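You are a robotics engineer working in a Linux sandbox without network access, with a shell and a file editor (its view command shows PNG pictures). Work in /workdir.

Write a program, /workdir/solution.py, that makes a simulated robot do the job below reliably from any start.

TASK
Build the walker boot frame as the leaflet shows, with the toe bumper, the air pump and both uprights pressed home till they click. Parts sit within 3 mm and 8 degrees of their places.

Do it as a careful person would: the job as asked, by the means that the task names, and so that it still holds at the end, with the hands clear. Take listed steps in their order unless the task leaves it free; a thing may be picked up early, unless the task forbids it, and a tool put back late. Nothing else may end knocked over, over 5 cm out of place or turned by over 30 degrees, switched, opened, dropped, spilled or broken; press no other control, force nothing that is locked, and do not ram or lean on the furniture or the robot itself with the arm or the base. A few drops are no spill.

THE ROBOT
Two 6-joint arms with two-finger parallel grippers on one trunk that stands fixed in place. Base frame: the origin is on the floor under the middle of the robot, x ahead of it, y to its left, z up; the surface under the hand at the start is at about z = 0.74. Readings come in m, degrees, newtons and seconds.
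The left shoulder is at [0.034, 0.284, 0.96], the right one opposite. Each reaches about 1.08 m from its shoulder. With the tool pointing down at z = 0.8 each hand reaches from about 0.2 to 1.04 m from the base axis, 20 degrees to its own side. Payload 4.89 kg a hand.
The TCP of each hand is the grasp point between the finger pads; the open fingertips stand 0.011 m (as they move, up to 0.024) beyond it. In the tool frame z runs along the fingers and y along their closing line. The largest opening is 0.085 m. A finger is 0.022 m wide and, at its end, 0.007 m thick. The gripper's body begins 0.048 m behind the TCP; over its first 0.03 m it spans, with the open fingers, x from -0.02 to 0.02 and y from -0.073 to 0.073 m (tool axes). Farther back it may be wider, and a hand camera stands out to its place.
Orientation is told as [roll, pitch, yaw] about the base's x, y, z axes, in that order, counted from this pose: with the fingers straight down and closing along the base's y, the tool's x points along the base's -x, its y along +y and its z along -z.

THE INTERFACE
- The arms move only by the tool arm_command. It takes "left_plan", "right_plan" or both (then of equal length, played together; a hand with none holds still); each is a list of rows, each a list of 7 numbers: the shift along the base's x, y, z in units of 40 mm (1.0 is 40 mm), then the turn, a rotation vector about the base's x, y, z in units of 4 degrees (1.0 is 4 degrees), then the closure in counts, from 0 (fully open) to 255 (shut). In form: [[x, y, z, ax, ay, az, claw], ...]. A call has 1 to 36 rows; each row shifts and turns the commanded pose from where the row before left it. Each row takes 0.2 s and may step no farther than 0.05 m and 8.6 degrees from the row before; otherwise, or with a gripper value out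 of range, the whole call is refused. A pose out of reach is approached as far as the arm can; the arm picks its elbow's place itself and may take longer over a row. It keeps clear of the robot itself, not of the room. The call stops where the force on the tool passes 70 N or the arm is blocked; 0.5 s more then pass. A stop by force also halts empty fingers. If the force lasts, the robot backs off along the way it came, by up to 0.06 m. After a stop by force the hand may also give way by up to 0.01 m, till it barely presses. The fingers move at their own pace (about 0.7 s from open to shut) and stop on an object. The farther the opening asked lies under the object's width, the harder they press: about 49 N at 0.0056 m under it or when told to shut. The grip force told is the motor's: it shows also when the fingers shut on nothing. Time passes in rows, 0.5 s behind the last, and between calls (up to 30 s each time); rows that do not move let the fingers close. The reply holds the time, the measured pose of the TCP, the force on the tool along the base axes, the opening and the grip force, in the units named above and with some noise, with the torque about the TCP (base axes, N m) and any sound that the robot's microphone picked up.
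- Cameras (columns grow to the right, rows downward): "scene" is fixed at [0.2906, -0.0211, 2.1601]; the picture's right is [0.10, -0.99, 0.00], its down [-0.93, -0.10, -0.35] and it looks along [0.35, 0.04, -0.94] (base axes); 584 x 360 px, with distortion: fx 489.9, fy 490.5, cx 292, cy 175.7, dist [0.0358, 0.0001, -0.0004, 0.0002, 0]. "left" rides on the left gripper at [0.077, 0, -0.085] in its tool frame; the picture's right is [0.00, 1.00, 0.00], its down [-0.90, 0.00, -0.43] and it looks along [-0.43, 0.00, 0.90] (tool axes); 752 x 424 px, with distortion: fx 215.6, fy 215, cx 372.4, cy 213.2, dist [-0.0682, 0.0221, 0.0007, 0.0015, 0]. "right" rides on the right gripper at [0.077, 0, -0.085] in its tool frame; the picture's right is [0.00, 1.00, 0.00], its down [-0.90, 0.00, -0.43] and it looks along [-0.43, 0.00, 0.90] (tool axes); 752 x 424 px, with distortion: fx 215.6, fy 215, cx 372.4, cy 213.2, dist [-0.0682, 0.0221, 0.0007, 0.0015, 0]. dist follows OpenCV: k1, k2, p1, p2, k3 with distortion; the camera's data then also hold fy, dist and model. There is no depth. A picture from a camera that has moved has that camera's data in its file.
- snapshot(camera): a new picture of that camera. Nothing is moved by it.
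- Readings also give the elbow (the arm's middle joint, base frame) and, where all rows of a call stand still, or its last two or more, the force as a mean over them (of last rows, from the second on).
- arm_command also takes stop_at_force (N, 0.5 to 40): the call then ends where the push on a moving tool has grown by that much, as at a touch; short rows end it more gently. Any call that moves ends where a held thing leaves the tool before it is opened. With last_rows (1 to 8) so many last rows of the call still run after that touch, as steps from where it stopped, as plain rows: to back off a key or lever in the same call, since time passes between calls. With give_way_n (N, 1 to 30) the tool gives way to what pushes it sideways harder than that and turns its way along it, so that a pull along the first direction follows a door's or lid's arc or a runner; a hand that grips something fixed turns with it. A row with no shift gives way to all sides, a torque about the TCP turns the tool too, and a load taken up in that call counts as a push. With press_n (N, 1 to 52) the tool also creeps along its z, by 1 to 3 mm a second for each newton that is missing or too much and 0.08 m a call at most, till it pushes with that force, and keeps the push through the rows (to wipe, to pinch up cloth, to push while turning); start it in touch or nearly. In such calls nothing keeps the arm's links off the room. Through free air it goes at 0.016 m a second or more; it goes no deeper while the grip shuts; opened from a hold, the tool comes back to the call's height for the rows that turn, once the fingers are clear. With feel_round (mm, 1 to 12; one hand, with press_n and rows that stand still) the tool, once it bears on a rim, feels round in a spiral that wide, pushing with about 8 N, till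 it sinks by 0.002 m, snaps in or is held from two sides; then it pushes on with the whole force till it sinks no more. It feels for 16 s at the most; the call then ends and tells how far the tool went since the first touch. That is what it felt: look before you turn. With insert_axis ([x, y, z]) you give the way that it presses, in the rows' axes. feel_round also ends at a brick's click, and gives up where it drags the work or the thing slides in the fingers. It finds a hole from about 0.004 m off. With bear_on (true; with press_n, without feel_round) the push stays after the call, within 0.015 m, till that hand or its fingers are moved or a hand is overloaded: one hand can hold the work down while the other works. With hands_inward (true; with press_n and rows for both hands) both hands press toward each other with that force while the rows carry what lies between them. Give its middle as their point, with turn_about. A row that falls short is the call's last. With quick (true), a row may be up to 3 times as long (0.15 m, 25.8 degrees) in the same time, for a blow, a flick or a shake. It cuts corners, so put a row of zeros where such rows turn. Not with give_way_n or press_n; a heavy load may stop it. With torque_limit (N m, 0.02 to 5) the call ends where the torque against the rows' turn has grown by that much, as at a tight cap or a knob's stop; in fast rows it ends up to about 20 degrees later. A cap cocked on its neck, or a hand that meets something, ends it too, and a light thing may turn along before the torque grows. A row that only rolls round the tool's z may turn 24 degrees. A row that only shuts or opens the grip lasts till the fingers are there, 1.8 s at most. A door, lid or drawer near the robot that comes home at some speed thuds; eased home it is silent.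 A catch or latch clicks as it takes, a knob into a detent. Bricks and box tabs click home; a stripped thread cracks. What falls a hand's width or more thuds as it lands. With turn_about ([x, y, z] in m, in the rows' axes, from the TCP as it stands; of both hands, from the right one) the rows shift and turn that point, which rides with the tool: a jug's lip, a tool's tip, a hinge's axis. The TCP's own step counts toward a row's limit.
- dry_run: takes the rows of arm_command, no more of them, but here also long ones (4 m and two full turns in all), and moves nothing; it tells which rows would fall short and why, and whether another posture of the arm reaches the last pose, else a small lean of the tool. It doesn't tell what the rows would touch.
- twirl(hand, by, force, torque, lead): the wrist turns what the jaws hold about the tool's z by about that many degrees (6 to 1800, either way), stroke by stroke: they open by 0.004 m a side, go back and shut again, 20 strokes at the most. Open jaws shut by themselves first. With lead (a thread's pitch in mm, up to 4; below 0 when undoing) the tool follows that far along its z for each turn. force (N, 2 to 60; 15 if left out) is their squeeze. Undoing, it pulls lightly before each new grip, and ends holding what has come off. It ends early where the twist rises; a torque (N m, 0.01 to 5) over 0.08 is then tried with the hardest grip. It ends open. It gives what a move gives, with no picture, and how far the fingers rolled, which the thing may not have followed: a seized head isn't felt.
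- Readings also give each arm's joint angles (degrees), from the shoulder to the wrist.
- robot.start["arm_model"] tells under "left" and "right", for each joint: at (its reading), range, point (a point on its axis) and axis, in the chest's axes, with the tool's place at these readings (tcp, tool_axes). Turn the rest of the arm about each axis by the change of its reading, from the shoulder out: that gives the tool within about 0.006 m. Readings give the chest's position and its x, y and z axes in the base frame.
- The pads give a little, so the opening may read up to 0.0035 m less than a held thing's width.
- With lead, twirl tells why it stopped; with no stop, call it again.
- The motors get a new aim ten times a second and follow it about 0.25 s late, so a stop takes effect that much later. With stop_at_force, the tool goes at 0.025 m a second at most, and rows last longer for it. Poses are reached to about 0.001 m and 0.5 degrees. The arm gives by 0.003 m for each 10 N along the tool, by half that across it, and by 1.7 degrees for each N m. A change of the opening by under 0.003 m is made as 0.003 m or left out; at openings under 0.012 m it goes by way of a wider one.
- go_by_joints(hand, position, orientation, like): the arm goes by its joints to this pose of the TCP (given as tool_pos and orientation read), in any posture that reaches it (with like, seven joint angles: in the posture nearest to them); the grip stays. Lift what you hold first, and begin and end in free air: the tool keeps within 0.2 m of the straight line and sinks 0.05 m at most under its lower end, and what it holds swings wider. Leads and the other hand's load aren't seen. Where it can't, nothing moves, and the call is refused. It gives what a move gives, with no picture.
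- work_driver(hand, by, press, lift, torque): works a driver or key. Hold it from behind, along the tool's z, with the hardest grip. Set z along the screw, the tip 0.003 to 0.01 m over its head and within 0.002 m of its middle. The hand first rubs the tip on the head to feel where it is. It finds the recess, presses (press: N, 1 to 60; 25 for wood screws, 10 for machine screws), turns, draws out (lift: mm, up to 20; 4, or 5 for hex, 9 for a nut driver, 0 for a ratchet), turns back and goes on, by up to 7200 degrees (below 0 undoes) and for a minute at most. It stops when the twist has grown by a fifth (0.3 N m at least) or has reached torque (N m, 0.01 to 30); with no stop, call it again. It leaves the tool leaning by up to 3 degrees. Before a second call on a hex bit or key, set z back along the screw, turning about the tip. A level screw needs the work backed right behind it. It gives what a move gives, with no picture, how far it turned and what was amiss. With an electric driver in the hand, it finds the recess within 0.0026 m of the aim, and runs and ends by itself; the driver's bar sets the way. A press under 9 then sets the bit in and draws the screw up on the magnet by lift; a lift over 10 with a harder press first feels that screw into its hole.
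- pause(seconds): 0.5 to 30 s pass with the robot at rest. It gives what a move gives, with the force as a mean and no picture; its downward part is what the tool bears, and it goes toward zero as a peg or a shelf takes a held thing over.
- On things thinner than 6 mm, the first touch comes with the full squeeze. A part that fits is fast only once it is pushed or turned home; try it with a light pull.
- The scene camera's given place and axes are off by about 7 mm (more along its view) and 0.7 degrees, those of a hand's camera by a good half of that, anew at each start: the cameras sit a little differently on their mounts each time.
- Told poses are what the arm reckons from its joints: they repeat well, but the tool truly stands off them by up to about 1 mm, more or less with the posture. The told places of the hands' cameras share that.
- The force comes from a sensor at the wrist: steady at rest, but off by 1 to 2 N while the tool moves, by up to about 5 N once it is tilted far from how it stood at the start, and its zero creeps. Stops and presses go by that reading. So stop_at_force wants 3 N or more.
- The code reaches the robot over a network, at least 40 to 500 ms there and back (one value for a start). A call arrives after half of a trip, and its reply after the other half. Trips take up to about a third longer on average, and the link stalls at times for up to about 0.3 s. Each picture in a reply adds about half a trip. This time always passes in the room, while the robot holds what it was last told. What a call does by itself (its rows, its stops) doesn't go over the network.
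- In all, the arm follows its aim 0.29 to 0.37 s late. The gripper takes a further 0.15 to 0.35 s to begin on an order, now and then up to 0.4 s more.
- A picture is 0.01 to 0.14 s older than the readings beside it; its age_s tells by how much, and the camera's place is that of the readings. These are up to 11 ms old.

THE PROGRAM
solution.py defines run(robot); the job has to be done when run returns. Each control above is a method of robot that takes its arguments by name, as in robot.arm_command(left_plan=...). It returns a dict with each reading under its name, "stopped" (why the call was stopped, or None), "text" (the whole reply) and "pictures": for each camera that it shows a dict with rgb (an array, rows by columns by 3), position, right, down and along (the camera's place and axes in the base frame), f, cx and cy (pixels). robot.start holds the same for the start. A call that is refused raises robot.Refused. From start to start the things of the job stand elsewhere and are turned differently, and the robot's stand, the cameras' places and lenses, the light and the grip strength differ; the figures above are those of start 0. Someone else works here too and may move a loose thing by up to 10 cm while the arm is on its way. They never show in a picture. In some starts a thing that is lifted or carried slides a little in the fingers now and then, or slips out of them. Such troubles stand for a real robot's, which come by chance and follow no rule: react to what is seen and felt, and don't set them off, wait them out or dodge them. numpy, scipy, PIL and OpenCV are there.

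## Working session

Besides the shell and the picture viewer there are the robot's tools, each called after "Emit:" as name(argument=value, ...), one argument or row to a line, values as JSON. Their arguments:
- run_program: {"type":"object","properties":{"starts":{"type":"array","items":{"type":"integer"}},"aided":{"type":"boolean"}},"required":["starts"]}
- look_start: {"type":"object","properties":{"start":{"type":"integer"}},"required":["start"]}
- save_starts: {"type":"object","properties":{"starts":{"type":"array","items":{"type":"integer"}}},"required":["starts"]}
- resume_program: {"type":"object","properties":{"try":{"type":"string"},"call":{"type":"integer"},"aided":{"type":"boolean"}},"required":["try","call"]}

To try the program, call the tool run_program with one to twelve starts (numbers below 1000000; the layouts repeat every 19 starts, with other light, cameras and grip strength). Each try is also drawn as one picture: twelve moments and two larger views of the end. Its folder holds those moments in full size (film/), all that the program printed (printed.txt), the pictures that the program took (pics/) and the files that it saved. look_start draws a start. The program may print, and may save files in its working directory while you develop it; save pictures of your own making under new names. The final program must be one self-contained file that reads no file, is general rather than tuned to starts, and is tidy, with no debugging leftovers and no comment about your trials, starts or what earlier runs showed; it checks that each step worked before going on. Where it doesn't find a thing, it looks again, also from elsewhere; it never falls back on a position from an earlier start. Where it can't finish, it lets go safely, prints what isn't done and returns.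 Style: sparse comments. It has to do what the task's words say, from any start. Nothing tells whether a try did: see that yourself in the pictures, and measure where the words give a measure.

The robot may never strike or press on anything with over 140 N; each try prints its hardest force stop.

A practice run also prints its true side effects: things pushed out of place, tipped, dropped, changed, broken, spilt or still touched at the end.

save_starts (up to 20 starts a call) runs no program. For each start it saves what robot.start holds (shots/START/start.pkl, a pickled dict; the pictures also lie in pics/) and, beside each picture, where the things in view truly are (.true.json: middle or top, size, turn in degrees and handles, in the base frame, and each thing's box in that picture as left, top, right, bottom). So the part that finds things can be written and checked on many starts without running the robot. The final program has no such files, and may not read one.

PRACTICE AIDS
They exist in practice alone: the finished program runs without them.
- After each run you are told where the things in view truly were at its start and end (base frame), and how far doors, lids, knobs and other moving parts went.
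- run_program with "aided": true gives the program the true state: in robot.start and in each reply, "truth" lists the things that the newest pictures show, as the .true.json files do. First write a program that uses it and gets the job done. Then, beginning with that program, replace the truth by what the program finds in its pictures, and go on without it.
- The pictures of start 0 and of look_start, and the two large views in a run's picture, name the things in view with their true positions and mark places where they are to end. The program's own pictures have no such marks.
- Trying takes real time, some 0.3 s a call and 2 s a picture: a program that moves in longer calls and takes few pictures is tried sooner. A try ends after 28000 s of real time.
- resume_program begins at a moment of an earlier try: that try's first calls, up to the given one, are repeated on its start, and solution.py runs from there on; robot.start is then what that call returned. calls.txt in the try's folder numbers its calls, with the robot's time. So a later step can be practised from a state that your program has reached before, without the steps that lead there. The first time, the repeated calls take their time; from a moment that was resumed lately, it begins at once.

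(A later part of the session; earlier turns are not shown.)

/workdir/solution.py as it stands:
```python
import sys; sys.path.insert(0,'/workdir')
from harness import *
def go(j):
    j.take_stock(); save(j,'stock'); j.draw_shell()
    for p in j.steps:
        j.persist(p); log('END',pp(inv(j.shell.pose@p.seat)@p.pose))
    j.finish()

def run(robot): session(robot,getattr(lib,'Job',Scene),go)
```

```bash
cd /workdir && ls && wc -l src/*.py && cat build.sh dev.sh lg.sh
```

```text
V.pkl
__pycache__
body.py
build.sh
c1.py
cal0.py
cal1.py
cal2.py
ckpt
d1.py
d2.py
d3.py
dev.py
dev.sh
dl.py
dv_survey.py
efit.py
f1.py
f2.py
fv.py
harness.py
helpers.py
kin.py
lens0.pkl
lens1.pkl
lg.sh
lib.py
mont.py
off.py
pics
plan1.py
r1.py
r2.py
r3.py
r4.py
r5.py
runs
shots
show.py
solution.py
src
start0
t1.py
tab.py
tab2.py
v
xlib.py
  108 src/a_geom.py
  170 src/b_shapes.py
  254 src/c_vision.py
  219 src/d_arm.py
  109 src/e_parts.py
  140 src/f_scene.py
  348 src/g_job.py
 1348 total
#!/bin/bash
# usage: build.sh [tail.py]
cd /workdir; cat src/[a-z]_*.py > lib.py; cat lib.py $@ > solution.py; python -m py_compile solution.py
#!/bin/bash
# usage: dev.sh  (body of def go(j) on stdin)
cd /workdir; cat src/[a-z]_*.py > lib.py; python -m py_compile lib.py
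{ echo "import sys; sys.path.insert(0,'/workdir')"; echo "from harness import *"; cat; echo; echo "def run(robot): session(robot,getattr(lib,'Job',Scene),go)"; } > solution.py; python -m py_compile solution.py
#!/bin/bash
# compact log of the last (or given) run: lg.sh [dir|-] [grep pattern]
cd /workdir; d=$1; [ -z "$d" -o "$d" = - ] && d=$(ls -d runs/* | tail -1)
grep -E "${2:-.}" $d/log.txt | grep -v ' snap ' | sed -E "s/\{'stop_at_force': ([0-9.]+)\}/sf\1/; s/stopped in row ([0-9]+) \((left|right) hand\): the force on the tool changed.*/TOUCH r\1/; s/-0\.0+([] ])/0\1/g; s/([[ ])0\.0+([] ])/\10\2/g; s/\[-?0 -?0 -?0\]//g; s/, 'insert_axis': \[0, 0, -1\]//; s/ T\[[^]]*\]//; s/ +/ /g" | cut -c1-${W:-210}
```

```bash
cd /workdir && cat src/a_geom.py src/b_shapes.py
```

```text
"""Builds the walker boot frame in the leaflet's order. Lengths are in mm, angles in degrees."""
import itertools

import cv2
import numpy as np
from scipy.spatial.transform import Rotation

TABLE = 740.0
X, Y, Z = np.eye(3)
inv = np.linalg.inv
norm = np.linalg.norm


class Trouble(Exception):
    """A step did not work."""


# ---------------------------------------------------------------- geometry

def unit(v):
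    return v / (norm(v, axis=-1, keepdims=True) + 1e-12)


def frame(axes=np.eye(3), origin=(0, 0, 0)):
    pose = np.eye(4)
    pose[:3, :3], pose[:3, 3] = axes, origin
    return pose


def shift(x=0.0, y=0.0, z=0.0):
    return frame(origin=(x, y, z))


def turn(axis, degrees=1.0):
    return frame(Rotation.from_rotvec(np.multiply(axis, degrees), degrees=True).as_matrix())


def carry(pose, points):
    return np.asarray(points) @ pose[:3, :3].T + pose[:3, 3]


def nudged(pose, by):
    """The pose shifted by by[:3] and turned by by[3:] in its own axes."""
    return pose @ shift(*by[:3]) @ turn(by[3:])


def stride(a, b):
    """Shift and rotation vector from pose a to pose b, in the base's axes."""
    spin = Rotation.from_matrix(b[:3, :3] @ a[:3, :3].T).as_rotvec(degrees=True)
    return np.r_[b[:3, 3] - a[:3, 3], spin]


def stepped(pose, by):
    """The pose shifted by by[:3] and turned by by[3:] in the base's axes."""
    return frame(turn(by[3:])[:3, :3] @ pose[:3, :3], pose[:3, 3] + by[:3])


def apart(a, b):
    by = stride(a, b)
    return norm(by[:3]), norm(by[3:])


def heading(direction):
    return np.degrees(np.arctan2(direction[1], direction[0]))


def hand_pose(at, side, lean=0.0):
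    """Fingers down, the camera toward the heading 'side', the wrist leaning toward the camera."""
    return shift(*at) @ turn(Z, side) @ turn(Y, lean) @ np.diag([1.0, -1.0, -1.0, 1.0])


def box(x, y, z):
    """A box as the matrix that maps the cube from -1 to 1 onto it."""
    ends = np.array([x, y, z], float)
    return frame(np.diag(abs(ends[:, 1] - ends[:, 0]) / 2), ends.mean(1))


def bar(a, b, half, beyond=0.0):
    along = unit(np.subtract(b, a))
    across = unit(np.cross(along, Z if abs(along[2]) < 0.9 else X))
    length = norm(np.subtract(b, a)) / 2 + beyond
    return frame(np.c_[along * length, across * half, np.cross(along, across) * half], np.add(a, b) / 2)


def gap(first, second, most=60.0):
    """A lower bound on the distance between two sets of boxes; below zero where they overlap."""
    spans = [abs(boxes[:, :3, :3]).sum(2) for boxes in (first, second)]
    rough = abs(first[:, None, :3, 3] - second[None, :, :3, 3]) - spans[0][:, None] - spans[1][None]
    i, j = np.nonzero(rough.max(2) < most)
    if not len(i):
        return most
    a, b = first[i, :3, :3].swapaxes(1, 2), second[j, :3, :3].swapaxes(1, 2)
    axes = unit(np.concatenate([a, b, np.cross(a[:, :, None], b[:, None]).reshape(-1, 9, 3)], 1))
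    sizes = abs(axes @ np.concatenate([a, b], 1).swapaxes(1, 2)).sum(2)
    offsets = abs(axes @ (first[i, :3, 3] - second[j, :3, 3])[..., None])[..., 0]
    return min(most, np.where(sizes > 1e-3, offsets - sizes, -np.inf).max(1).min())


def hidden(eye, points, boxes, slack=2.0):
    """Which points lie more than 'slack' behind the surface of a box, seen from the eye."""
    into = inv(boxes)
    start = (into[:, :3, :3] @ eye + into[:, :3, 3])[:, None]
    rays = (points - eye) @ into[:, :3, :3].swapaxes(1, 2) + 1e-12
    low, high = (-1 - start) / rays, (1 - start) / rays
    enter, leave = np.minimum(low, high).max(2), np.maximum(low, high).min(2)
    return ((enter < leave) & (leave > 0) & (enter < 1 - slack / norm(points - eye, axis=1))).any(0)


# ---------------------------------------------------------------- the parts

def mirrored(half):
    """A closed outline from its half on the +y side, given from +x to -x."""
    half = np.array(half, float)
    return np.vstack([half, (half[half[:, 1] > 1e-6] * [1, -1, 1][:half.shape[1]])[::-1]])


def arc(x, radius, start=0, end=360, count=20):
    angles = np.radians(np.linspace(start, end, count, endpoint=end - start < 360))
    return np.c_[x + radius * np.cos(angles), radius * np.sin(angles)]


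def oblong(a, b, cut=0.0, at=(0, 0)):
    half = [(a, b - cut), (a - cut, b), (cut - a, b), (-a, b - cut)] if cut else [(a, b), (-a, b)]
    return mirrored(half) + at


def ring(outline, z):
    return np.c_[outline, np.broadcast_to(z, len(outline))]


def prism(outline, bottom, top):
    return np.array([ring(outline, bottom), ring(outline, top)])


def samples(a, b, first, second, widths, spacing):
    """Points along an edge: place, direction, both faces' normals, both faces' widths."""
    count = max(1, round(norm(b - a) / spacing))
    places = a + (np.arange(count)[:, None] + 0.5) / count * (b - a)
    return np.c_[places, np.tile(np.r_[unit(b - a), first, second, widths], (count, 1))]


def edges(rings, spacing=3.0, foot=True, sides=True):
    """The edges of a solid that is given as stacked outlines."""
    ahead = np.roll(rings, -1, 1)
    rise = np.diff(rings + ahead, axis=0) / 2
    flat = np.ones((1, rings.shape[1], 1))
    normals = np.concatenate([flat * -Z, unit(np.cross((ahead - rings)[:-1], rise)), flat * Z])
    widths = np.concatenate([flat[..., 0] * 50, norm(rise, axis=2), flat[..., 0] * 50])
    lengths = norm(ahead - rings, axis=2)
    found = []
    for j, i in np.ndindex(rings.shape[:2]):
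        if j or foot:
            found.append(samples(rings[j, i], ahead[j, i], *normals[j:j + 2, i], widths[j:j + 2, i], spacing))
        if j and sides:
            found.append(samples(rings[j - 1, i], rings[j, i], *normals[j, [i - 1, i]],
                                 lengths[j, [i - 1, i]], spacing))
    return np.vstack(found)


def marks(outline, z, spacing=3.0, closed=True):
    """Edges that show whenever the top does, such as a hole's rim."""
    points = ring(outline, z)
    pairs = list(zip(points, np.roll(points, -1, 0)))
    return np.vstack([samples(a, b, Z, Z, (0, 0), spacing) for a, b in pairs[:None if closed else -1]])


class Shape:
    """A kind of part: its colour, its solids, the edges it shows and the boxes it fills."""

    def __init__(self, colour, solids, extra=(), lines=None, boxes=None, repeat=360):
        self.colour, self.solids, self.repeat = colour, solids, repeat
        self.edges = np.vstack([*(map(edges, solids) if lines is None else lines), *extra])
        bounds = [box(*zip(solid.min((0, 1)), solid.max((0, 1)))) for solid in solids]
        self.boxes = np.array(bounds if boxes is None else boxes)
        self.points = np.vstack([solid.reshape(-1, 3) for solid in solids])
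        self.middle = (self.points.min(0) + self.points.max(0)) / 2
        self.size = np.ptp(self.points, axis=0)


FLOOR, INSIDE, SOCKET_TOP, SOCKET_FOOT = 30.0, 32.0, 95.0, 45.5
SOCKET_X, SOCKET_Y = -47.0, 61.0
PEG_X, PEG_TOP = -94.85, 68.0
NIPPLE_X, NIPPLE_TOP, BOSS_TOP = -146.85, 72.0, 60.0
TONGUE_X, TONGUE_TOP = 143.1, 42.0


def shell_shape():
    side = [(116, 57.3, 46), (100, 57.9, 47.5), (75, 57.2, 49.8), (45, 55.7, 53), (15, 54.3, 55.9),
            (-15, 52.9, 60.2), (-45, 51.7, 64.2), (-75, 50.1, 68.6)]
    radii = np.array([50.4, 50.9, 51.4, 51.7, 51.9, 52.0])[:, None]
    outer = np.vstack([side, ring(arc(0, 1, 105, 180, 6) * radii - [75, 0], 70.3)])
    inner = outer - np.vstack([np.tile(5.1 * Y, (8, 1)), ring(arc(0, 5.1, 105, 180, 6), 0)])
    rim = np.vstack([mirrored(outer), mirrored(inner)[::-1]])
    wall = prism(rim[:, :2], FLOOR, rim[:, 2])
    toe = [(163.3, 0), (161.5, 20), (156, 34.5), (147, 45.5), (135, 52.5), (122, 56)]
    sole = prism(mirrored(np.vstack([toe, outer[:, :2]])), 8, FLOOR)
    sockets = [prism(oblong(29, 9.4, 2.5, (SOCKET_X, y)), 0, SOCKET_TOP) for y in (-SOCKET_Y, SOCKET_Y)]
    boss = prism(arc(-143.9, 19.8), 20, BOSS_TOP)
    pins = [prism(arc(x, 3), 34, 62) for x in (PEG_X, PEG_X + 30)] + [prism(arc(NIPPLE_X, 3.9), 61, 68)]
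    lines = [edges(wall, 4, False, False), marks(arc(-143.9, 19.8, 50, 310, 20), BOSS_TOP, closed=False),
             marks(np.vstack([np.array(toe[:0:-1]) * [1, -1], toe]), FLOOR, 4, False)]
    lines += [pin[abs(pin[:, 5]) > 0.9] for pin in map(edges, pins)]
    boxes = [box((-124, 150), (-50, 50), (0, FLOOR - 1)), box((-163, -127), (-18, 18), (20, BOSS_TOP - 1)),
             box((-127, -123), (-20, 20), (FLOOR, 69))]
    for s in (-1, 1):
        lines += [marks(oblong(22.6, 3.65, 0, (SOCKET_X, s * SOCKET_Y)), SOCKET_TOP),
                  marks(oblong(29, 9.4, 2.5, (SOCKET_X, s * SOCKET_Y)), SOCKET_TOP)]
        boxes += [box((-75.5, -18.5), (s * 52, s * 70), (0, SOCKET_TOP - 0.5)),
                  box((-18, 50), (s * 49, s * 54), (FLOOR, 52)), box((50, 116), (s * 52, s * 57), (FLOOR, 46)),
                  box((-108, -76), (s * 42, s * 47), (FLOOR, 68)), box((-121, -108), (s * 20, s * 38), (FLOOR, 68))]
    return Shape("grey", [sole, wall, boss, *sockets], lines=lines, boxes=boxes)


def peg_holes(z):
    return [marks(arc(x, 3.5, count=12), z) for x in (0, 30)]


def insole_shape():
    half = [(221.5, 0), (220.2, 17), (211.9, 34), (194, 43.4), (170, 46), (146, 41.9), (104, 29.3), (80, 28.6),
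            (50, 33.7), *arc(16.1, 35.7, 90, 180, 8)]
    spans = [((-17, 60), 33), ((60, 125), 29), ((125, 219), 43)]
    return Shape("navy", [prism(mirrored(half), 0, 8)], peg_holes(8),
                 boxes=[box(x, (-y, y), (0, 8)) for x, y in spans])


def wedge_shape(colour, end):
    half = [(end, 29, 1.5), (end - 26, 29, 9), *ring(arc(11.3, 29, 90, 180, 8), 9)]
    top = mirrored(half)
    return Shape(colour, [prism(top[:, :2], 0, top[:, 2])], peg_holes(9))


def upright_shape():
    half = [(215, 12.6), (211, 15.8), (150, 15.8), (150, 18.8), (85, 18.8), (85, 21.8), (4, 21.8), (0, 18.6)]
    spans = [((0, 85), 22), ((85, 150), 19), ((150, 215), 16)]
    return Shape("grey", [prism(mirrored(half), -2.8, 2.8)], boxes=[box(x, (-y, y), (-3, 3)) for x, y in spans])


def guide_shape(colour, length, slot):
    body = prism(oblong(length / 2 - 0.4, 7.8, 1.9), 0, 28)
    return Shape(colour, [body], [marks(oblong(slot / 2, 3.6), 28)], repeat=180)


def tip_shape():
    profile = [(0, 0), (0, 22), (0.3, 23), (1, 23.7), (2, 24)]
    rings = [ring(oblong(21.85 - inset, 7.8 - inset, 2.6), z) for inset, z in profile]
    return Shape("white", [np.array(rings)], repeat=180)


def bumper_shape():
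    outline = mirrored([(16, 0), (14.3, 19.5), (8.5, 33.5), (-0.8, 44), (-15.5, 46.6)])
    rings = [ring(outline, 0), ring(outline, 22), ring(outline * [0.96, 0.985], 34), ring(outline * [0.88, 0.96], 36)]
    return Shape("black", [np.array(rings)],
                 boxes=[box((-15.5, 15), (-25, 25), (0, 36)), box((-15.5, 5), (-46, 46), (0, 36))])


def pump_shape():
    slopes = np.radians(np.linspace(-25, 80, 8))
    profile = [(15.1, 0), *zip(18.6 * np.cos(slopes), 21.2 + 13.2 * np.sin(slopes))]
    solid = np.array([ring(arc(0, radius, count=24), z) for radius, z in profile])
    lines = edges(solid)
    return Shape("teal", [solid], lines=[lines[(lines[:, 2] < 0.1) | (lines[:, 2] > 16)]],
                 boxes=[box((-15, 15), (-15, 15), (0, 33.5))], repeat=1)


def board_shape():
    ribs = [box((x - 6, x + 6), (-53, 53), (8, 17.5)) for x in (-200, -100, 75, 186)]
    return Shape("brown navy grey", [prism(oblong(265, 56), 0, 8)], boxes=[box((-265, 265), (-56, 56), (0, 8)), *ribs],
                 repeat=180)


def leaflet_shape():
    """Known by the foot of its leaning face."""
    foot = np.array([ring(oblong(210, 15), 0), ring(oblong(210, 1, 0, (0, 15)), 50)])
    card = shift(0, -15) @ turn(X, -30) @ box((-210, 210), (0, 60), (0, 306))
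    lines = edges(foot, 6)
    return Shape("white", [foot], lines=[lines[(lines[:, 1] < -14.9) | (abs(lines[:, 5]) > 0.5)]], boxes=[card])
```

```bash
cd /workdir && cat src/c_vision.py src/d_arm.py
```

```text
# ---------------------------------------------------------------- seeing

MOUNT = shift(77, 0, -84.5) @ turn(Y, -25.5) @ turn(Z, 90)
WORKTOP = np.array([[610, -560], [1140, 620]])

# Against the table's colour: log red/green, log blue/green, tolerance, least and most log brightness.
COLOURS = {
    "green": (-0.81, -0.37, 0.35, -3, 3), "yellow": (0.09, -0.95, 0.40, -3, 3), "red": (0.89, 0.10, 0.40, -3, 3),
    "teal": (-0.85, 0.18, 0.35, -3, 3), "navy": (-0.23, 0.62, 0.20, -3, -0.3), "blue": (-0.52, 0.68, 0.28, -3, 3),
    "brown": (0.15, -0.19, 0.13, -3, 3), "grey": (-0.09, 0.19, 0.13, -1.1, 3), "white": (-0.08, 0.14, 0.10, -0.15, 3),
    "black": (-0.06, 0.16, 0.22, -5, -0.72),
}


def viewpoint(target, distance, side, lean):
    """The tool's pose from which its camera sees the target clear of the fingers."""
    pose = hand_pose((0, 0, 0), side, lean)
    sight = carry(pose @ MOUNT, distance * unit(np.array([0, -0.2, 1])))
    return shift(*(target - sight)) @ pose


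class Lens:
    """A camera's departures from its data (mount, focal length, centre, distortion) and its colour cast."""
    SPREAD = np.array([5, 5, 5, 0.5, 0.5, 0.5, 0.003, 0.7, 0.7, 0.003])

    def __init__(self):
        self.errors = np.zeros(10)
        self.tints = []


class View:
    """A hand camera's picture with the geometry that goes with it."""

    def __init__(self, picture, lens, fingers):
        self.picture, self.lens = picture, lens
        self.rgb = cv2.GaussianBlur(picture["rgb"].astype(np.float32), (0, 0), 0.6)
        axes = Rotation.from_matrix(np.transpose([picture[key] for key in ("right", "down", "along")]))
        self.told = frame(axes.as_matrix(), np.multiply(picture["position"], 1000))
        self.tool = self.told @ inv(MOUNT)
        self.fingers = self.tool @ fingers
        self.tones = self.table_tones()

    @property
    def eye(self):
        return carry(self.told, self.lens.errors[:3])

    def project(self, points, errors=None):
        errors = self.lens.errors if errors is None else errors
        local = carry(inv(nudged(self.told, errors[:6])), points)
        x, y = (local[..., i] / np.maximum(local[..., 2], 1e-3) for i in (0, 1))
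        k1, k2, p1, p2, _ = self.picture["dist"]
        r = x * x + y * y
        gain = 1 + r * (k1 + errors[9] + r * k2)
        flat = np.stack([x * gain + 2 * p1 * x * y + p2 * (r + 2 * x * x),
                         y * gain + 2 * p2 * x * y + p1 * (r + 2 * y * y)], -1)
        focal = np.array([self.picture["f"], self.picture["fy"]]) * (1 + errors[6])
        centre = np.array([self.picture["cx"], self.picture["cy"]]) - 0.5
        return np.clip(flat * focal + centre + errors[7:9], -1e4, 1e4)

    def inside(self, pixels, margin):
        return ((pixels > margin) & (pixels < np.subtract(self.rgb.shape[1::-1], 1 + margin))).all(-1)

    def open_to(self, points, blockers=(), slack=2.0):
        """Which points the camera has a free sight of."""
        free = self.inside(self.project(points), 2)
        boxes = np.concatenate([self.fingers, np.reshape(blockers, (-1, 4, 4))])
        free[free] = ~hidden(self.eye, points[free], boxes, slack)
        return free

    def table_tones(self):
        """Each pixel's two hue figures and its brightness, counted from those of the table."""
        logs = np.log(self.rgb + 8)
        tones = np.dstack([logs[..., 0] - logs[..., 1], logs[..., 2] - logs[..., 1], logs.mean(2)])
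        points = grid(WORKTOP + [[20, 80], [-40, -60]], 10, TABLE).reshape(-1, 3)
        column, row = self.project(points[self.open_to(points)]).astype(int).T
        seen = tones[row, column]
        if len(seen) > 1500 or not self.lens.tints:
            counts, *bins = np.histogram2d(*seen[:, :2].T, 80, [[-0.4, 0.4], [-0.6, 0.2]])
            peak = np.unravel_index(cv2.GaussianBlur(counts, (0, 0), 1.5).argmax(), counts.shape)
            self.lens.tints.append([bins[i][peak[i]] + 0.005 for i in (0, 1)])
        tint = np.median(self.lens.tints[-9:], 0)
        table = seen[norm(seen[:, :2] - tint, axis=1) < 0.06, 2]
        return tones - np.float32([*tint, np.median(table) if len(table) > 20 else 5.0])

    def likeness(self, shape, points):
        """From -1 where the picture is unlike the shape's colours at these points to 1 where it is like them."""
        tones = cv2.remap(self.tones, np.float32(self.project(points)), None, cv2.INTER_LINEAR)
        best = -1
        for red, blue, tolerance, least, most in map(COLOURS.get, shape.colour.split()):
            hue = 3 * (1 - np.hypot(tones[..., 0] - red, tones[..., 1] - blue) / tolerance)
            light = 8 * np.minimum(tones[..., 2] - least, most - tones[..., 2])
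            best = np.clip(np.minimum(hue, light), best, 1)
        return best

    def tinge(self, shape, pose, blockers):
        """How well the colour within the shape's outline suits it."""
        points = carry(pose, 0.75 * shape.edges[:, :3] + 0.25 * shape.middle)
        points = points[self.open_to(points, blockers)]
        return self.likeness(shape, points[None]).mean() if len(points) else 0.0


def grid(corners, cell, z):
    xs, ys = (np.arange(corners[0][i], corners[1][i], cell) for i in (0, 1))
    return np.stack(np.meshgrid(xs, ys, [z], indexing="ij"), -1)[:, :, 0]


def trace(view, shape, pose, blockers, reach):
    """The shape's visible edge points, the picture's edges near them, their normals and their weights."""
    points, axes = carry(pose, shape.edges[:, :3]), pose[:3, :3]
    first, second, widths = shape.edges[:, 6:9], shape.edges[:, 9:12], shape.edges[:, 12:]
    sight = view.eye - points
    scale = view.picture["f"] / norm(sight, axis=1)
    facing = np.stack([(side @ axes.T * unit(sight)).sum(1) for side in (first, second)], 1)
    crease = ((first * second).sum(1) < 0.6) & ((facing * widths).min(1) * scale > 3)
    shown = np.where(widths[:, 0] > 0, (facing.prod(1) <= 0) | crease, facing[:, 0] > 0.25)
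    pixels = view.project(points)
    along = view.project(points + 0.1 * shape.edges[:, 3:6] @ axes.T) - pixels
    shown &= view.inside(pixels, reach + 4) & (norm(along, axis=1) > 0.03 * scale)
    own = pose @ shape.boxes if len(shape.solids) > 1 else np.empty((0, 4, 4))
    shown[shown] = view.open_to(points[shown], np.concatenate([blockers, own]))
    points, pixels, along = points[shown], pixels[shown], unit(along[shown])
    across = along[:, ::-1] * [1, -1]
    if not len(points):
        return points, pixels, across, np.zeros(0)
    offsets = np.arange(-reach - 1.5, reach + 1.6, 0.5)
    lines = pixels[:, None] + across[:, None] * offsets[:, None]
    profile = np.mean([cv2.remap(view.rgb, np.float32(lines + k * along[:, None]), None, cv2.INTER_CUBIC)
                       for k in (-1, 0, 1)], 0)
    slope, offsets = norm(profile[:, 2:] - profile[:, :-2], axis=2), offsets[2:-2]
    before, here, after = slope[:, :-2], slope[:, 1:-1], slope[:, 2:]
    merit = ((here > before) & (here >= after)) * np.sqrt(here) * np.exp(-0.8 * (offsets / reach) ** 2)
    best = np.arange(len(points)), merit.argmax(1)
    before, here, after = before[best], here[best], after[best]
    found = offsets[best[1]] + np.clip(0.25 * (before - after) / np.minimum(before - 2 * here + after, -1e-6), -1, 1)
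    weights = (merit[best] > 0) * here ** 2 / (here ** 2 + 36)
    return points, pixels + across * found[:, None], across, weights


class Fit:
    """A shape's pose, free to move about a pivot by about 'spread', and how well the pictures bear it out.

    A seventh figure in 'spread' lets the shape's width along the pivot's y depart from 'squash'."""

    def __init__(self, shape, pose, spread, blockers, pivot=None, squash=1.0):
        self.shape, self.first, self.blockers, self.squash = shape, pose, blockers, squash
        self.spread = np.r_[spread, 1e-6][:7]
        self.pivot = shift(*carry(pose, shape.middle)) if pivot is None else pivot
        self.change = np.zeros(7)
        self.support, self.seen = 0.0, 0

    def drawn(self, change):
        narrowing = np.diag([1, self.squash + change[6], 1, 1])
        return nudged(self.pivot, change[:6]) @ narrowing @ inv(self.pivot) @ self.first

    @property
    def pose(self):
        return nudged(self.pivot, self.change[:6]) @ inv(self.pivot) @ self.first


def adjust(fit, views, reaches=(5, 3, 1.5, 1.5), lens=None, guesses=None):
    """Moves the shape onto the edges in the views; given a lens, corrects that as well.

    'guesses' holds a pose for each view, by which the first round finds its edges."""
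    spread = np.concatenate([fit.spread] + [Lens.SPREAD] * bool(lens))
    for reach in reaches:
        traces = []
        for view in views:
            pose = guesses[view] if guesses else fit.drawn(fit.change)
            points, *rest = trace(view, fit.shape, pose, fit.blockers, reach)
            traces.append((view, carry(inv(pose), points), *rest))
        widest, guesses = 20 if guesses else reach / 2, None

        def misses(values):
            drawn, errors = fit.drawn(values), values[7:] if lens else None
            return np.concatenate([((view.project(carry(drawn, points), errors) - pixels) * across).sum(1)
                                   for view, points, pixels, across, _ in traces])

        values = np.concatenate([fit.change] + ([lens.errors] if lens else []))
        weights = np.concatenate([entry[-1] for entry in traces])
        miss = misses(values)
        slopes = np.array([misses(values + 0.01 * step) - miss for step in np.diag(spread)]).T * 100
        step = np.zeros(len(values))
        for width in np.geomspace(widest, max(0.3, reach / 6), 6):
            trust = 6 * weights / (1 + ((miss + slopes @ step) / width) ** 2)
            normal = slopes.T * trust @ slopes + np.eye(len(values))
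            step = -np.linalg.solve(normal, slopes.T * trust @ miss + values / spread)
        values = values + step * spread
        fit.change, fit.seen = values[:7], len(weights)
        fit.support = weights[abs(miss + slopes @ step) < 0.8].sum() / max(fit.seen, 1)
        if lens:
            lens.errors = values[7:]
    return fit


def stencil(view, shape, pose, centre, cell, radius):
    """The shape as seen on a level plane round 'centre': positive within its outline, negative just outside."""
    mask = np.zeros((2 * radius + 1,) * 2, np.uint8)
    for solid in shape.solids:
        rays = carry(pose, solid) - view.eye
        flat = view.eye[:2] + rays[..., :2] * (centre[2] - view.eye[2]) / np.minimum(rays[..., 2:], -1)
        cells = np.int32(((flat - centre[:2]) / cell + radius)[..., ::-1] * 16)
        walls = np.stack([cells[:-1], np.roll(cells[:-1], 1, 1), np.roll(cells[1:], 1, 1), cells[1:]], 2)
        for face in (cells[0], cells[-1], *walls.reshape(-1, 4, 2)):
            cv2.fillPoly(mask, [face], 1, shift=4)
    border = cv2.dilate(mask, cv2.getStructuringElement(cv2.MORPH_ELLIPSE, (7, 7))) - mask
    inner = mask * 2.0 - cv2.erode(mask, np.ones((7, 7)))
    return np.float32(inner / max(inner.sum(), 1) - border / max(border.sum(), 1)) / 2


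def spot(view, shape, rest, blockers, corners, count=3):
    """Likely poses, with their scores, of a shape that lies as in 'rest' but for its place and heading."""
    level = carry(rest, shape.middle)[2]
    length, width = np.sort(np.ptp(carry(rest, shape.points), axis=0)[:2])[::-1]
    cell = np.clip(length / 70, 1.2, 6)
    radius = int((0.55 * length + 1.2 * np.ptp(carry(rest, shape.points)[:, 2])) / cell) + 5
    corners = np.clip(np.clip(corners, *WORKTOP), view.eye[:2] - 420, view.eye[:2] + 420)
    points = grid(corners + np.array([[-1], [1]]) * radius * cell, cell, level)
    rough = points[::3, ::3]
    free = view.open_to(rough.reshape(-1, 3), blockers).reshape(rough.shape[:2])
    evidence = view.likeness(shape, points)
    evidence *= cv2.resize(np.float32(free), evidence.shape[::-1])
    near, wide = (cv2.GaussianBlur(evidence, (0, 0), share * width / cell) for share in (0.3, 0.9))
    peaks = np.where(near > -0.2, near - 0.7 * wide, 0)[radius:-radius, radius:-radius]

    def best_near(at, yaws, slack):
        low = np.maximum(np.subtract(at, slack), radius)
        high = np.minimum(np.add(at, slack + 1), np.subtract(evidence.shape, radius))
        window = evidence[low[0] - radius:high[0] + radius, low[1] - radius:high[1] + radius]
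        results = []
        for yaw in yaws:
            kernel = stencil(view, shape, lying(points[at], yaw), points[at], cell, radius)
            scores = cv2.matchTemplate(window, kernel, cv2.TM_CCORR)
            results.append((scores.max(), tuple(low + np.unravel_index(scores.argmax(), scores.shape)), yaw))
        return max(results)

    def lying(place, yaw):
        return shift(*place) @ turn(Z, yaw) @ shift(*-carry(rest, shape.middle)) @ rest

    found = []
    pitch = np.degrees(8 * cell / length)
    for _ in range(count):
        if not peaks.size or peaks.max() < 0.15:
            break
        peak = np.unravel_index(peaks.argmax(), peaks.shape)
        cv2.circle(peaks, (int(peak[1]), int(peak[0])), int(0.6 * length / cell), 0, -1)
        yaws = np.arange(0, shape.repeat, pitch)
        _, at, yaw = best_near(tuple(np.add(peak, radius)), yaws, int(0.45 * length / cell))
        for around in (yaw, yaw + 180)[:1 + (shape.repeat > 180)]:
            fine = around + np.linspace(-1.5, 1.5, 13) * pitch if len(yaws) > 1 else yaws
            score, place, exact = best_near(at, fine, 8)
            found.append((score, lying(points[place], exact)))
    return sorted(found, key=lambda entry: -entry[0])


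# ---------------------------------------------------------------- the arms

FULL_OPEN = 85.1
JOINTS = [0, 1, 3, 4, 5, 6]


def counts(opening):
    return int(np.clip(round(255 * (1 - opening / FULL_OPEN)), 0, 255))


def fingertip(opening):
    """How far the fingertips stand beyond the TCP."""
    return np.sqrt(57.5 ** 2 - (opening / 2 - 5.7) ** 2) - 33.0


def finger_boxes(opening):
    tip, inside = fingertip(opening), opening / 2
    boxes = [box((-20, 20), (-30, 30), (-92, -48)), box((-38, 38), (-38, 38), (-165, -92))]
    for s in (-1, 1):
        boxes += [box((-11, 11), (s * inside, s * (inside + 7)), (tip - 7, tip)),
                  box((-13.5, 13.5), (s * inside, s * (inside + 13.5)), (tip - 41, tip - 7)),
                  box((-20, 20), (s * inside, s * (inside + 31)), (tip - 57, tip - 41)),
                  box((-20, 20), (0, s * max(inside + 31, 62)), (-95, tip - 57))]
    return np.array(boxes)


CAMERA_BOXES = np.array([MOUNT @ box((-30, 30), (-8, 42), (-35, 2)), box((-55, -35), (-25, 25), (-127, -80))])


def gripper_boxes(opening):
    return np.concatenate([finger_boxes(opening), CAMERA_BOXES])


class Arm:
    """One arm with its gripper and camera. Poses are kept in the frame that its camera reports."""

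    def __init__(self, rig, name):
        self.rig, self.name = rig, name
        start = rig.reply
        model = start["arm_model"][name]
        chest = frame(np.transpose(start["chest axes"]), np.multiply(start["chest position"], 1000))
        self.rest = np.array(model["at"])[JOINTS]
        self.limits = np.array(model["range"])[JOINTS] + [4, -4]
        self.limits[2, 0] = 14
        self.pivots = carry(chest, np.array(model["point"])[JOINTS] * 1000)
        self.axes = unit(np.array(model["axis"])[JOINTS] @ chest[:3, :3].T)
        axes = Rotation.from_matrix(np.transpose(model["tool_axes"])).as_matrix()
        self.rest_tool = chest @ frame(axes, np.multiply(model["tcp"], 1000))
        self.lens = Lens()
        self.bias, self.scatter, self.zero = np.zeros(6), np.zeros(6), np.zeros(3)
        self.claw = 0
        self.held = None
        self.see(start["pictures"][name])

    def reading(self, key):
        return np.array(self.rig.reply[f"{self.name}_{key}"])

    @property
    def told(self):
        axes = Rotation.from_euler("xyz", self.reading("orientation"), degrees=True).as_matrix()
        return frame(axes * [-1, 1, -1], self.reading("tool_pos") * 1000)

    @property
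    def tool(self):
        return stepped(self.told, self.bias)

    @property
    def joints(self):
        return self.reading("joint angles")[JOINTS]

    @property
    def opening(self):
        return float(self.reading("grip_width")) * 1000

    def see(self, picture):
        view = View(picture, self.lens, finger_boxes(self.opening))
        self.bias = stride(self.told, view.tool)
        return view

    def look(self):
        return self.see(self.rig.robot.snapshot(camera=self.name)["pictures"][self.name])

    def forward(self, joints):
        """The tool's pose, and each joint's pivot and axis."""
        spins = Rotation.from_rotvec(self.axes * (joints - self.rest)[:, None], degrees=True).as_matrix()
        pose, pivots, axes = np.eye(4), [], []
        for spin, pivot, axis in zip(spins, self.pivots, self.axes):
            pivots.append(carry(pose, pivot))
            axes.append(pose[:3, :3] @ axis)
            pose = pose @ frame(spin, pivot - spin @ pivot)
        return pose @ self.rest_tool, np.array(pivots), np.array(axes)

    def solve(self, goal):
        """The joint angles for a pose of the tool, or None where it is out of reach."""
        joints = self.rest.copy()
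        across = self.rest_tool[:3, :3].T @ goal[:3, 0]
        joints[5] += heading(across) * np.sign(self.axes[5] @ self.rest_tool[:3, 2])
        for _ in range(25):
            tool, pivots, axes = self.forward(joints)
            miss = stride(tool, goal) * [1, 1, 1, 5, 5, 5]
            if norm(miss) < 0.2:
                joints[5] = (joints[5] + 180) % 360 - 180
                return joints if abs(joints[5]) < self.limits[5, 1] else None
            slopes = np.r_[np.radians(np.cross(axes, tool[:3, 3] - pivots)).T, 5 * axes.T]
            change = np.linalg.solve(slopes.T @ slopes + 0.01 * np.eye(6), slopes.T @ miss)
            joints += change / max(1, abs(change).max() / 25)
            joints[:5] = np.clip(joints[:5], *self.limits[:5].T)
        return None

    def body(self, joints, opening=None, loaded=True):
        """Boxes round the forearm, the wrist, the gripper and what it holds."""
        tool, pivots, _ = self.forward(joints)
        links = [bar(pivots[2], pivots[3], 48, 45), bar(pivots[3], pivots[4], 42, 55),
                 bar(pivots[4], pivots[5], 42, 55), bar(pivots[5], carry(tool, -160 * Z), 40, 10)]
        boxes = [links, tool @ gripper_boxes(self.opening if opening is None else opening)]
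        if self.held and loaded:
            boxes.append(tool @ self.held.grip @ self.held.shape.boxes)
        return np.concatenate(boxes)

    def send(self, strides, **options):
        """Plays rows given in mm and degrees. Returns why they were stopped, or None."""
        rows = [[*(row / [40, 40, 40, 4, 4, 4]).tolist(), self.claw] for row in np.array(strides, float)]
        self.scatter = np.zeros(6)
        for first in range(0, len(rows), 36):
            plan = {f"{self.name}_plan": rows[first:first + 36]}
            self.rig.reply = self.rig.robot.arm_command(**plan, **options)
            sounds = str(self.rig.reply.get("heard"))
            self.rig.clicks += sounds.count("snap") - sounds.count("pop")
            if self.rig.reply["stopped"]:
                return self.rig.reply["stopped"]
        return None

    def step(self, by, pace=40.0, **options):
        by = np.r_[by, np.zeros(6 - len(by))]
        count = int(np.ceil(max(norm(by[:3]) / pace, norm(by[3:]) / 8, 1)))
        return self.send([by / count] * count, **options)

    def move(self, goal, pace=40.0, **options):
        """A straight move. Most of a small miss is chance, so the next move makes up for only a part of it."""
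        stopped = self.step(stride(self.tool, goal) + self.scatter, pace, **options)
        if not stopped and apart(self.tool, goal)[0] < 1.5:
            self.scatter = 0.55 * stride(goal, self.tool)
        return stopped

    def tare(self):
        self.zero = self.reading("force")

    @property
    def force(self):
        return self.reading("force") - self.zero

    def lean_on(self, push):
        """One step of the springy arm toward pressing straight down with this force."""
        axes = self.tool[:3, :3]
        by = axes @ np.diag([0.22, 0.22, 0.45]) @ axes.T @ (self.force - push * Z)
        self.step(by * min(1, 6 / norm(by)))

    def bear(self, push):
        for _ in range(14):
            if norm(self.force - push * Z) < 3.5 + 0.1 * push:
                break
            self.lean_on(push)

    def jaws(self, opening):
        self.claw = counts(opening)
        self.send(np.zeros((3, 6)))

    def raised(self, pose, height):
        """Joint angles above a pose, drawn in toward the shoulder as far as the reach needs it."""
        inward = unit((self.pivots[0] - pose[:3, 3]) * [1, 1, 0])
        for back in range(0, int(height) + 1, 15):
            joints = self.solve(shift(*(back * inward + height * Z)) @ pose)
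            if joints is not None:
                return joints
        return None

    def course(self, stations):
        """Joint angles in small steps from station to station."""
        course = [stations[0]]
        for a, b in zip(stations, stations[1:]):
            poses = [self.forward(joints)[0] for joints in np.linspace(a, b, 7)]
            longest = max(max(np.divide(apart(p, q), (40, 7.5))) for p, q in zip(poses, poses[1:]))
            course += list(np.linspace(a, b, int(np.ceil(6.01 * longest)) + 1)[1:])
        return course

    def route(self, goal, obstacles):
        """The lowest course to the goal that keeps clear of the obstacles."""
        start, end = self.joints, self.solve(goal)
        if end is None:
            raise Trouble(f"the {self.name} arm cannot reach its goal")
        ends = [(self.forward(joints)[0][:3, 3], gap(self.body(joints), obstacles)) for joints in (start, end)]

        def clear(joints, margin):
            place = self.forward(joints)[0][:3, 3]
            wanted = min(margin, *(room - 1 + 0.2 * max(0, norm(place - near) - 60) for near, room in ends))
            return gap(self.body(joints), obstacles, 20) >= wanted

        low, high = sorted((self.tool[2, 3], goal[2, 3]))
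        for margin, level in itertools.product((18, 9, 4), [low, *(high + np.array([0, 30, 60, 110, 170, 240]))]):
            up, down = ([self.raised(pose, height) for height in np.arange(level - pose[2, 3], 5, -60)]
                        for pose in (self.tool, goal))
            if all(joints is not None for joints in up + down):
                course = self.course([start, *up[::-1], *down, end])
                halves = [(a + b) / 2 for a, b in zip(course, course[1:])]
                if all(clear(joints, margin) for joints in course[1:-1] + halves):
                    return course
        raise Trouble(f"the {self.name} arm finds no free way")

    def travel(self, goal, obstacles):
        poses = [self.forward(joints)[0] for joints in self.route(goal, obstacles)]
        first, last = stride(poses[0], self.tool), stride(poses[-1], goal)
        poses = [stepped(pose, miss) for pose, miss in zip(poses, np.linspace(first, last, len(poses)))]
        stopped = self.send([stride(a, b) for a, b in zip(poses, poses[1:])])
        if not stopped and apart(self.tool, goal)[0] > 3:
            stopped = self.move(goal)
        if stopped:
            raise Trouble(f"the {self.name} arm was stopped: {stopped}")
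```

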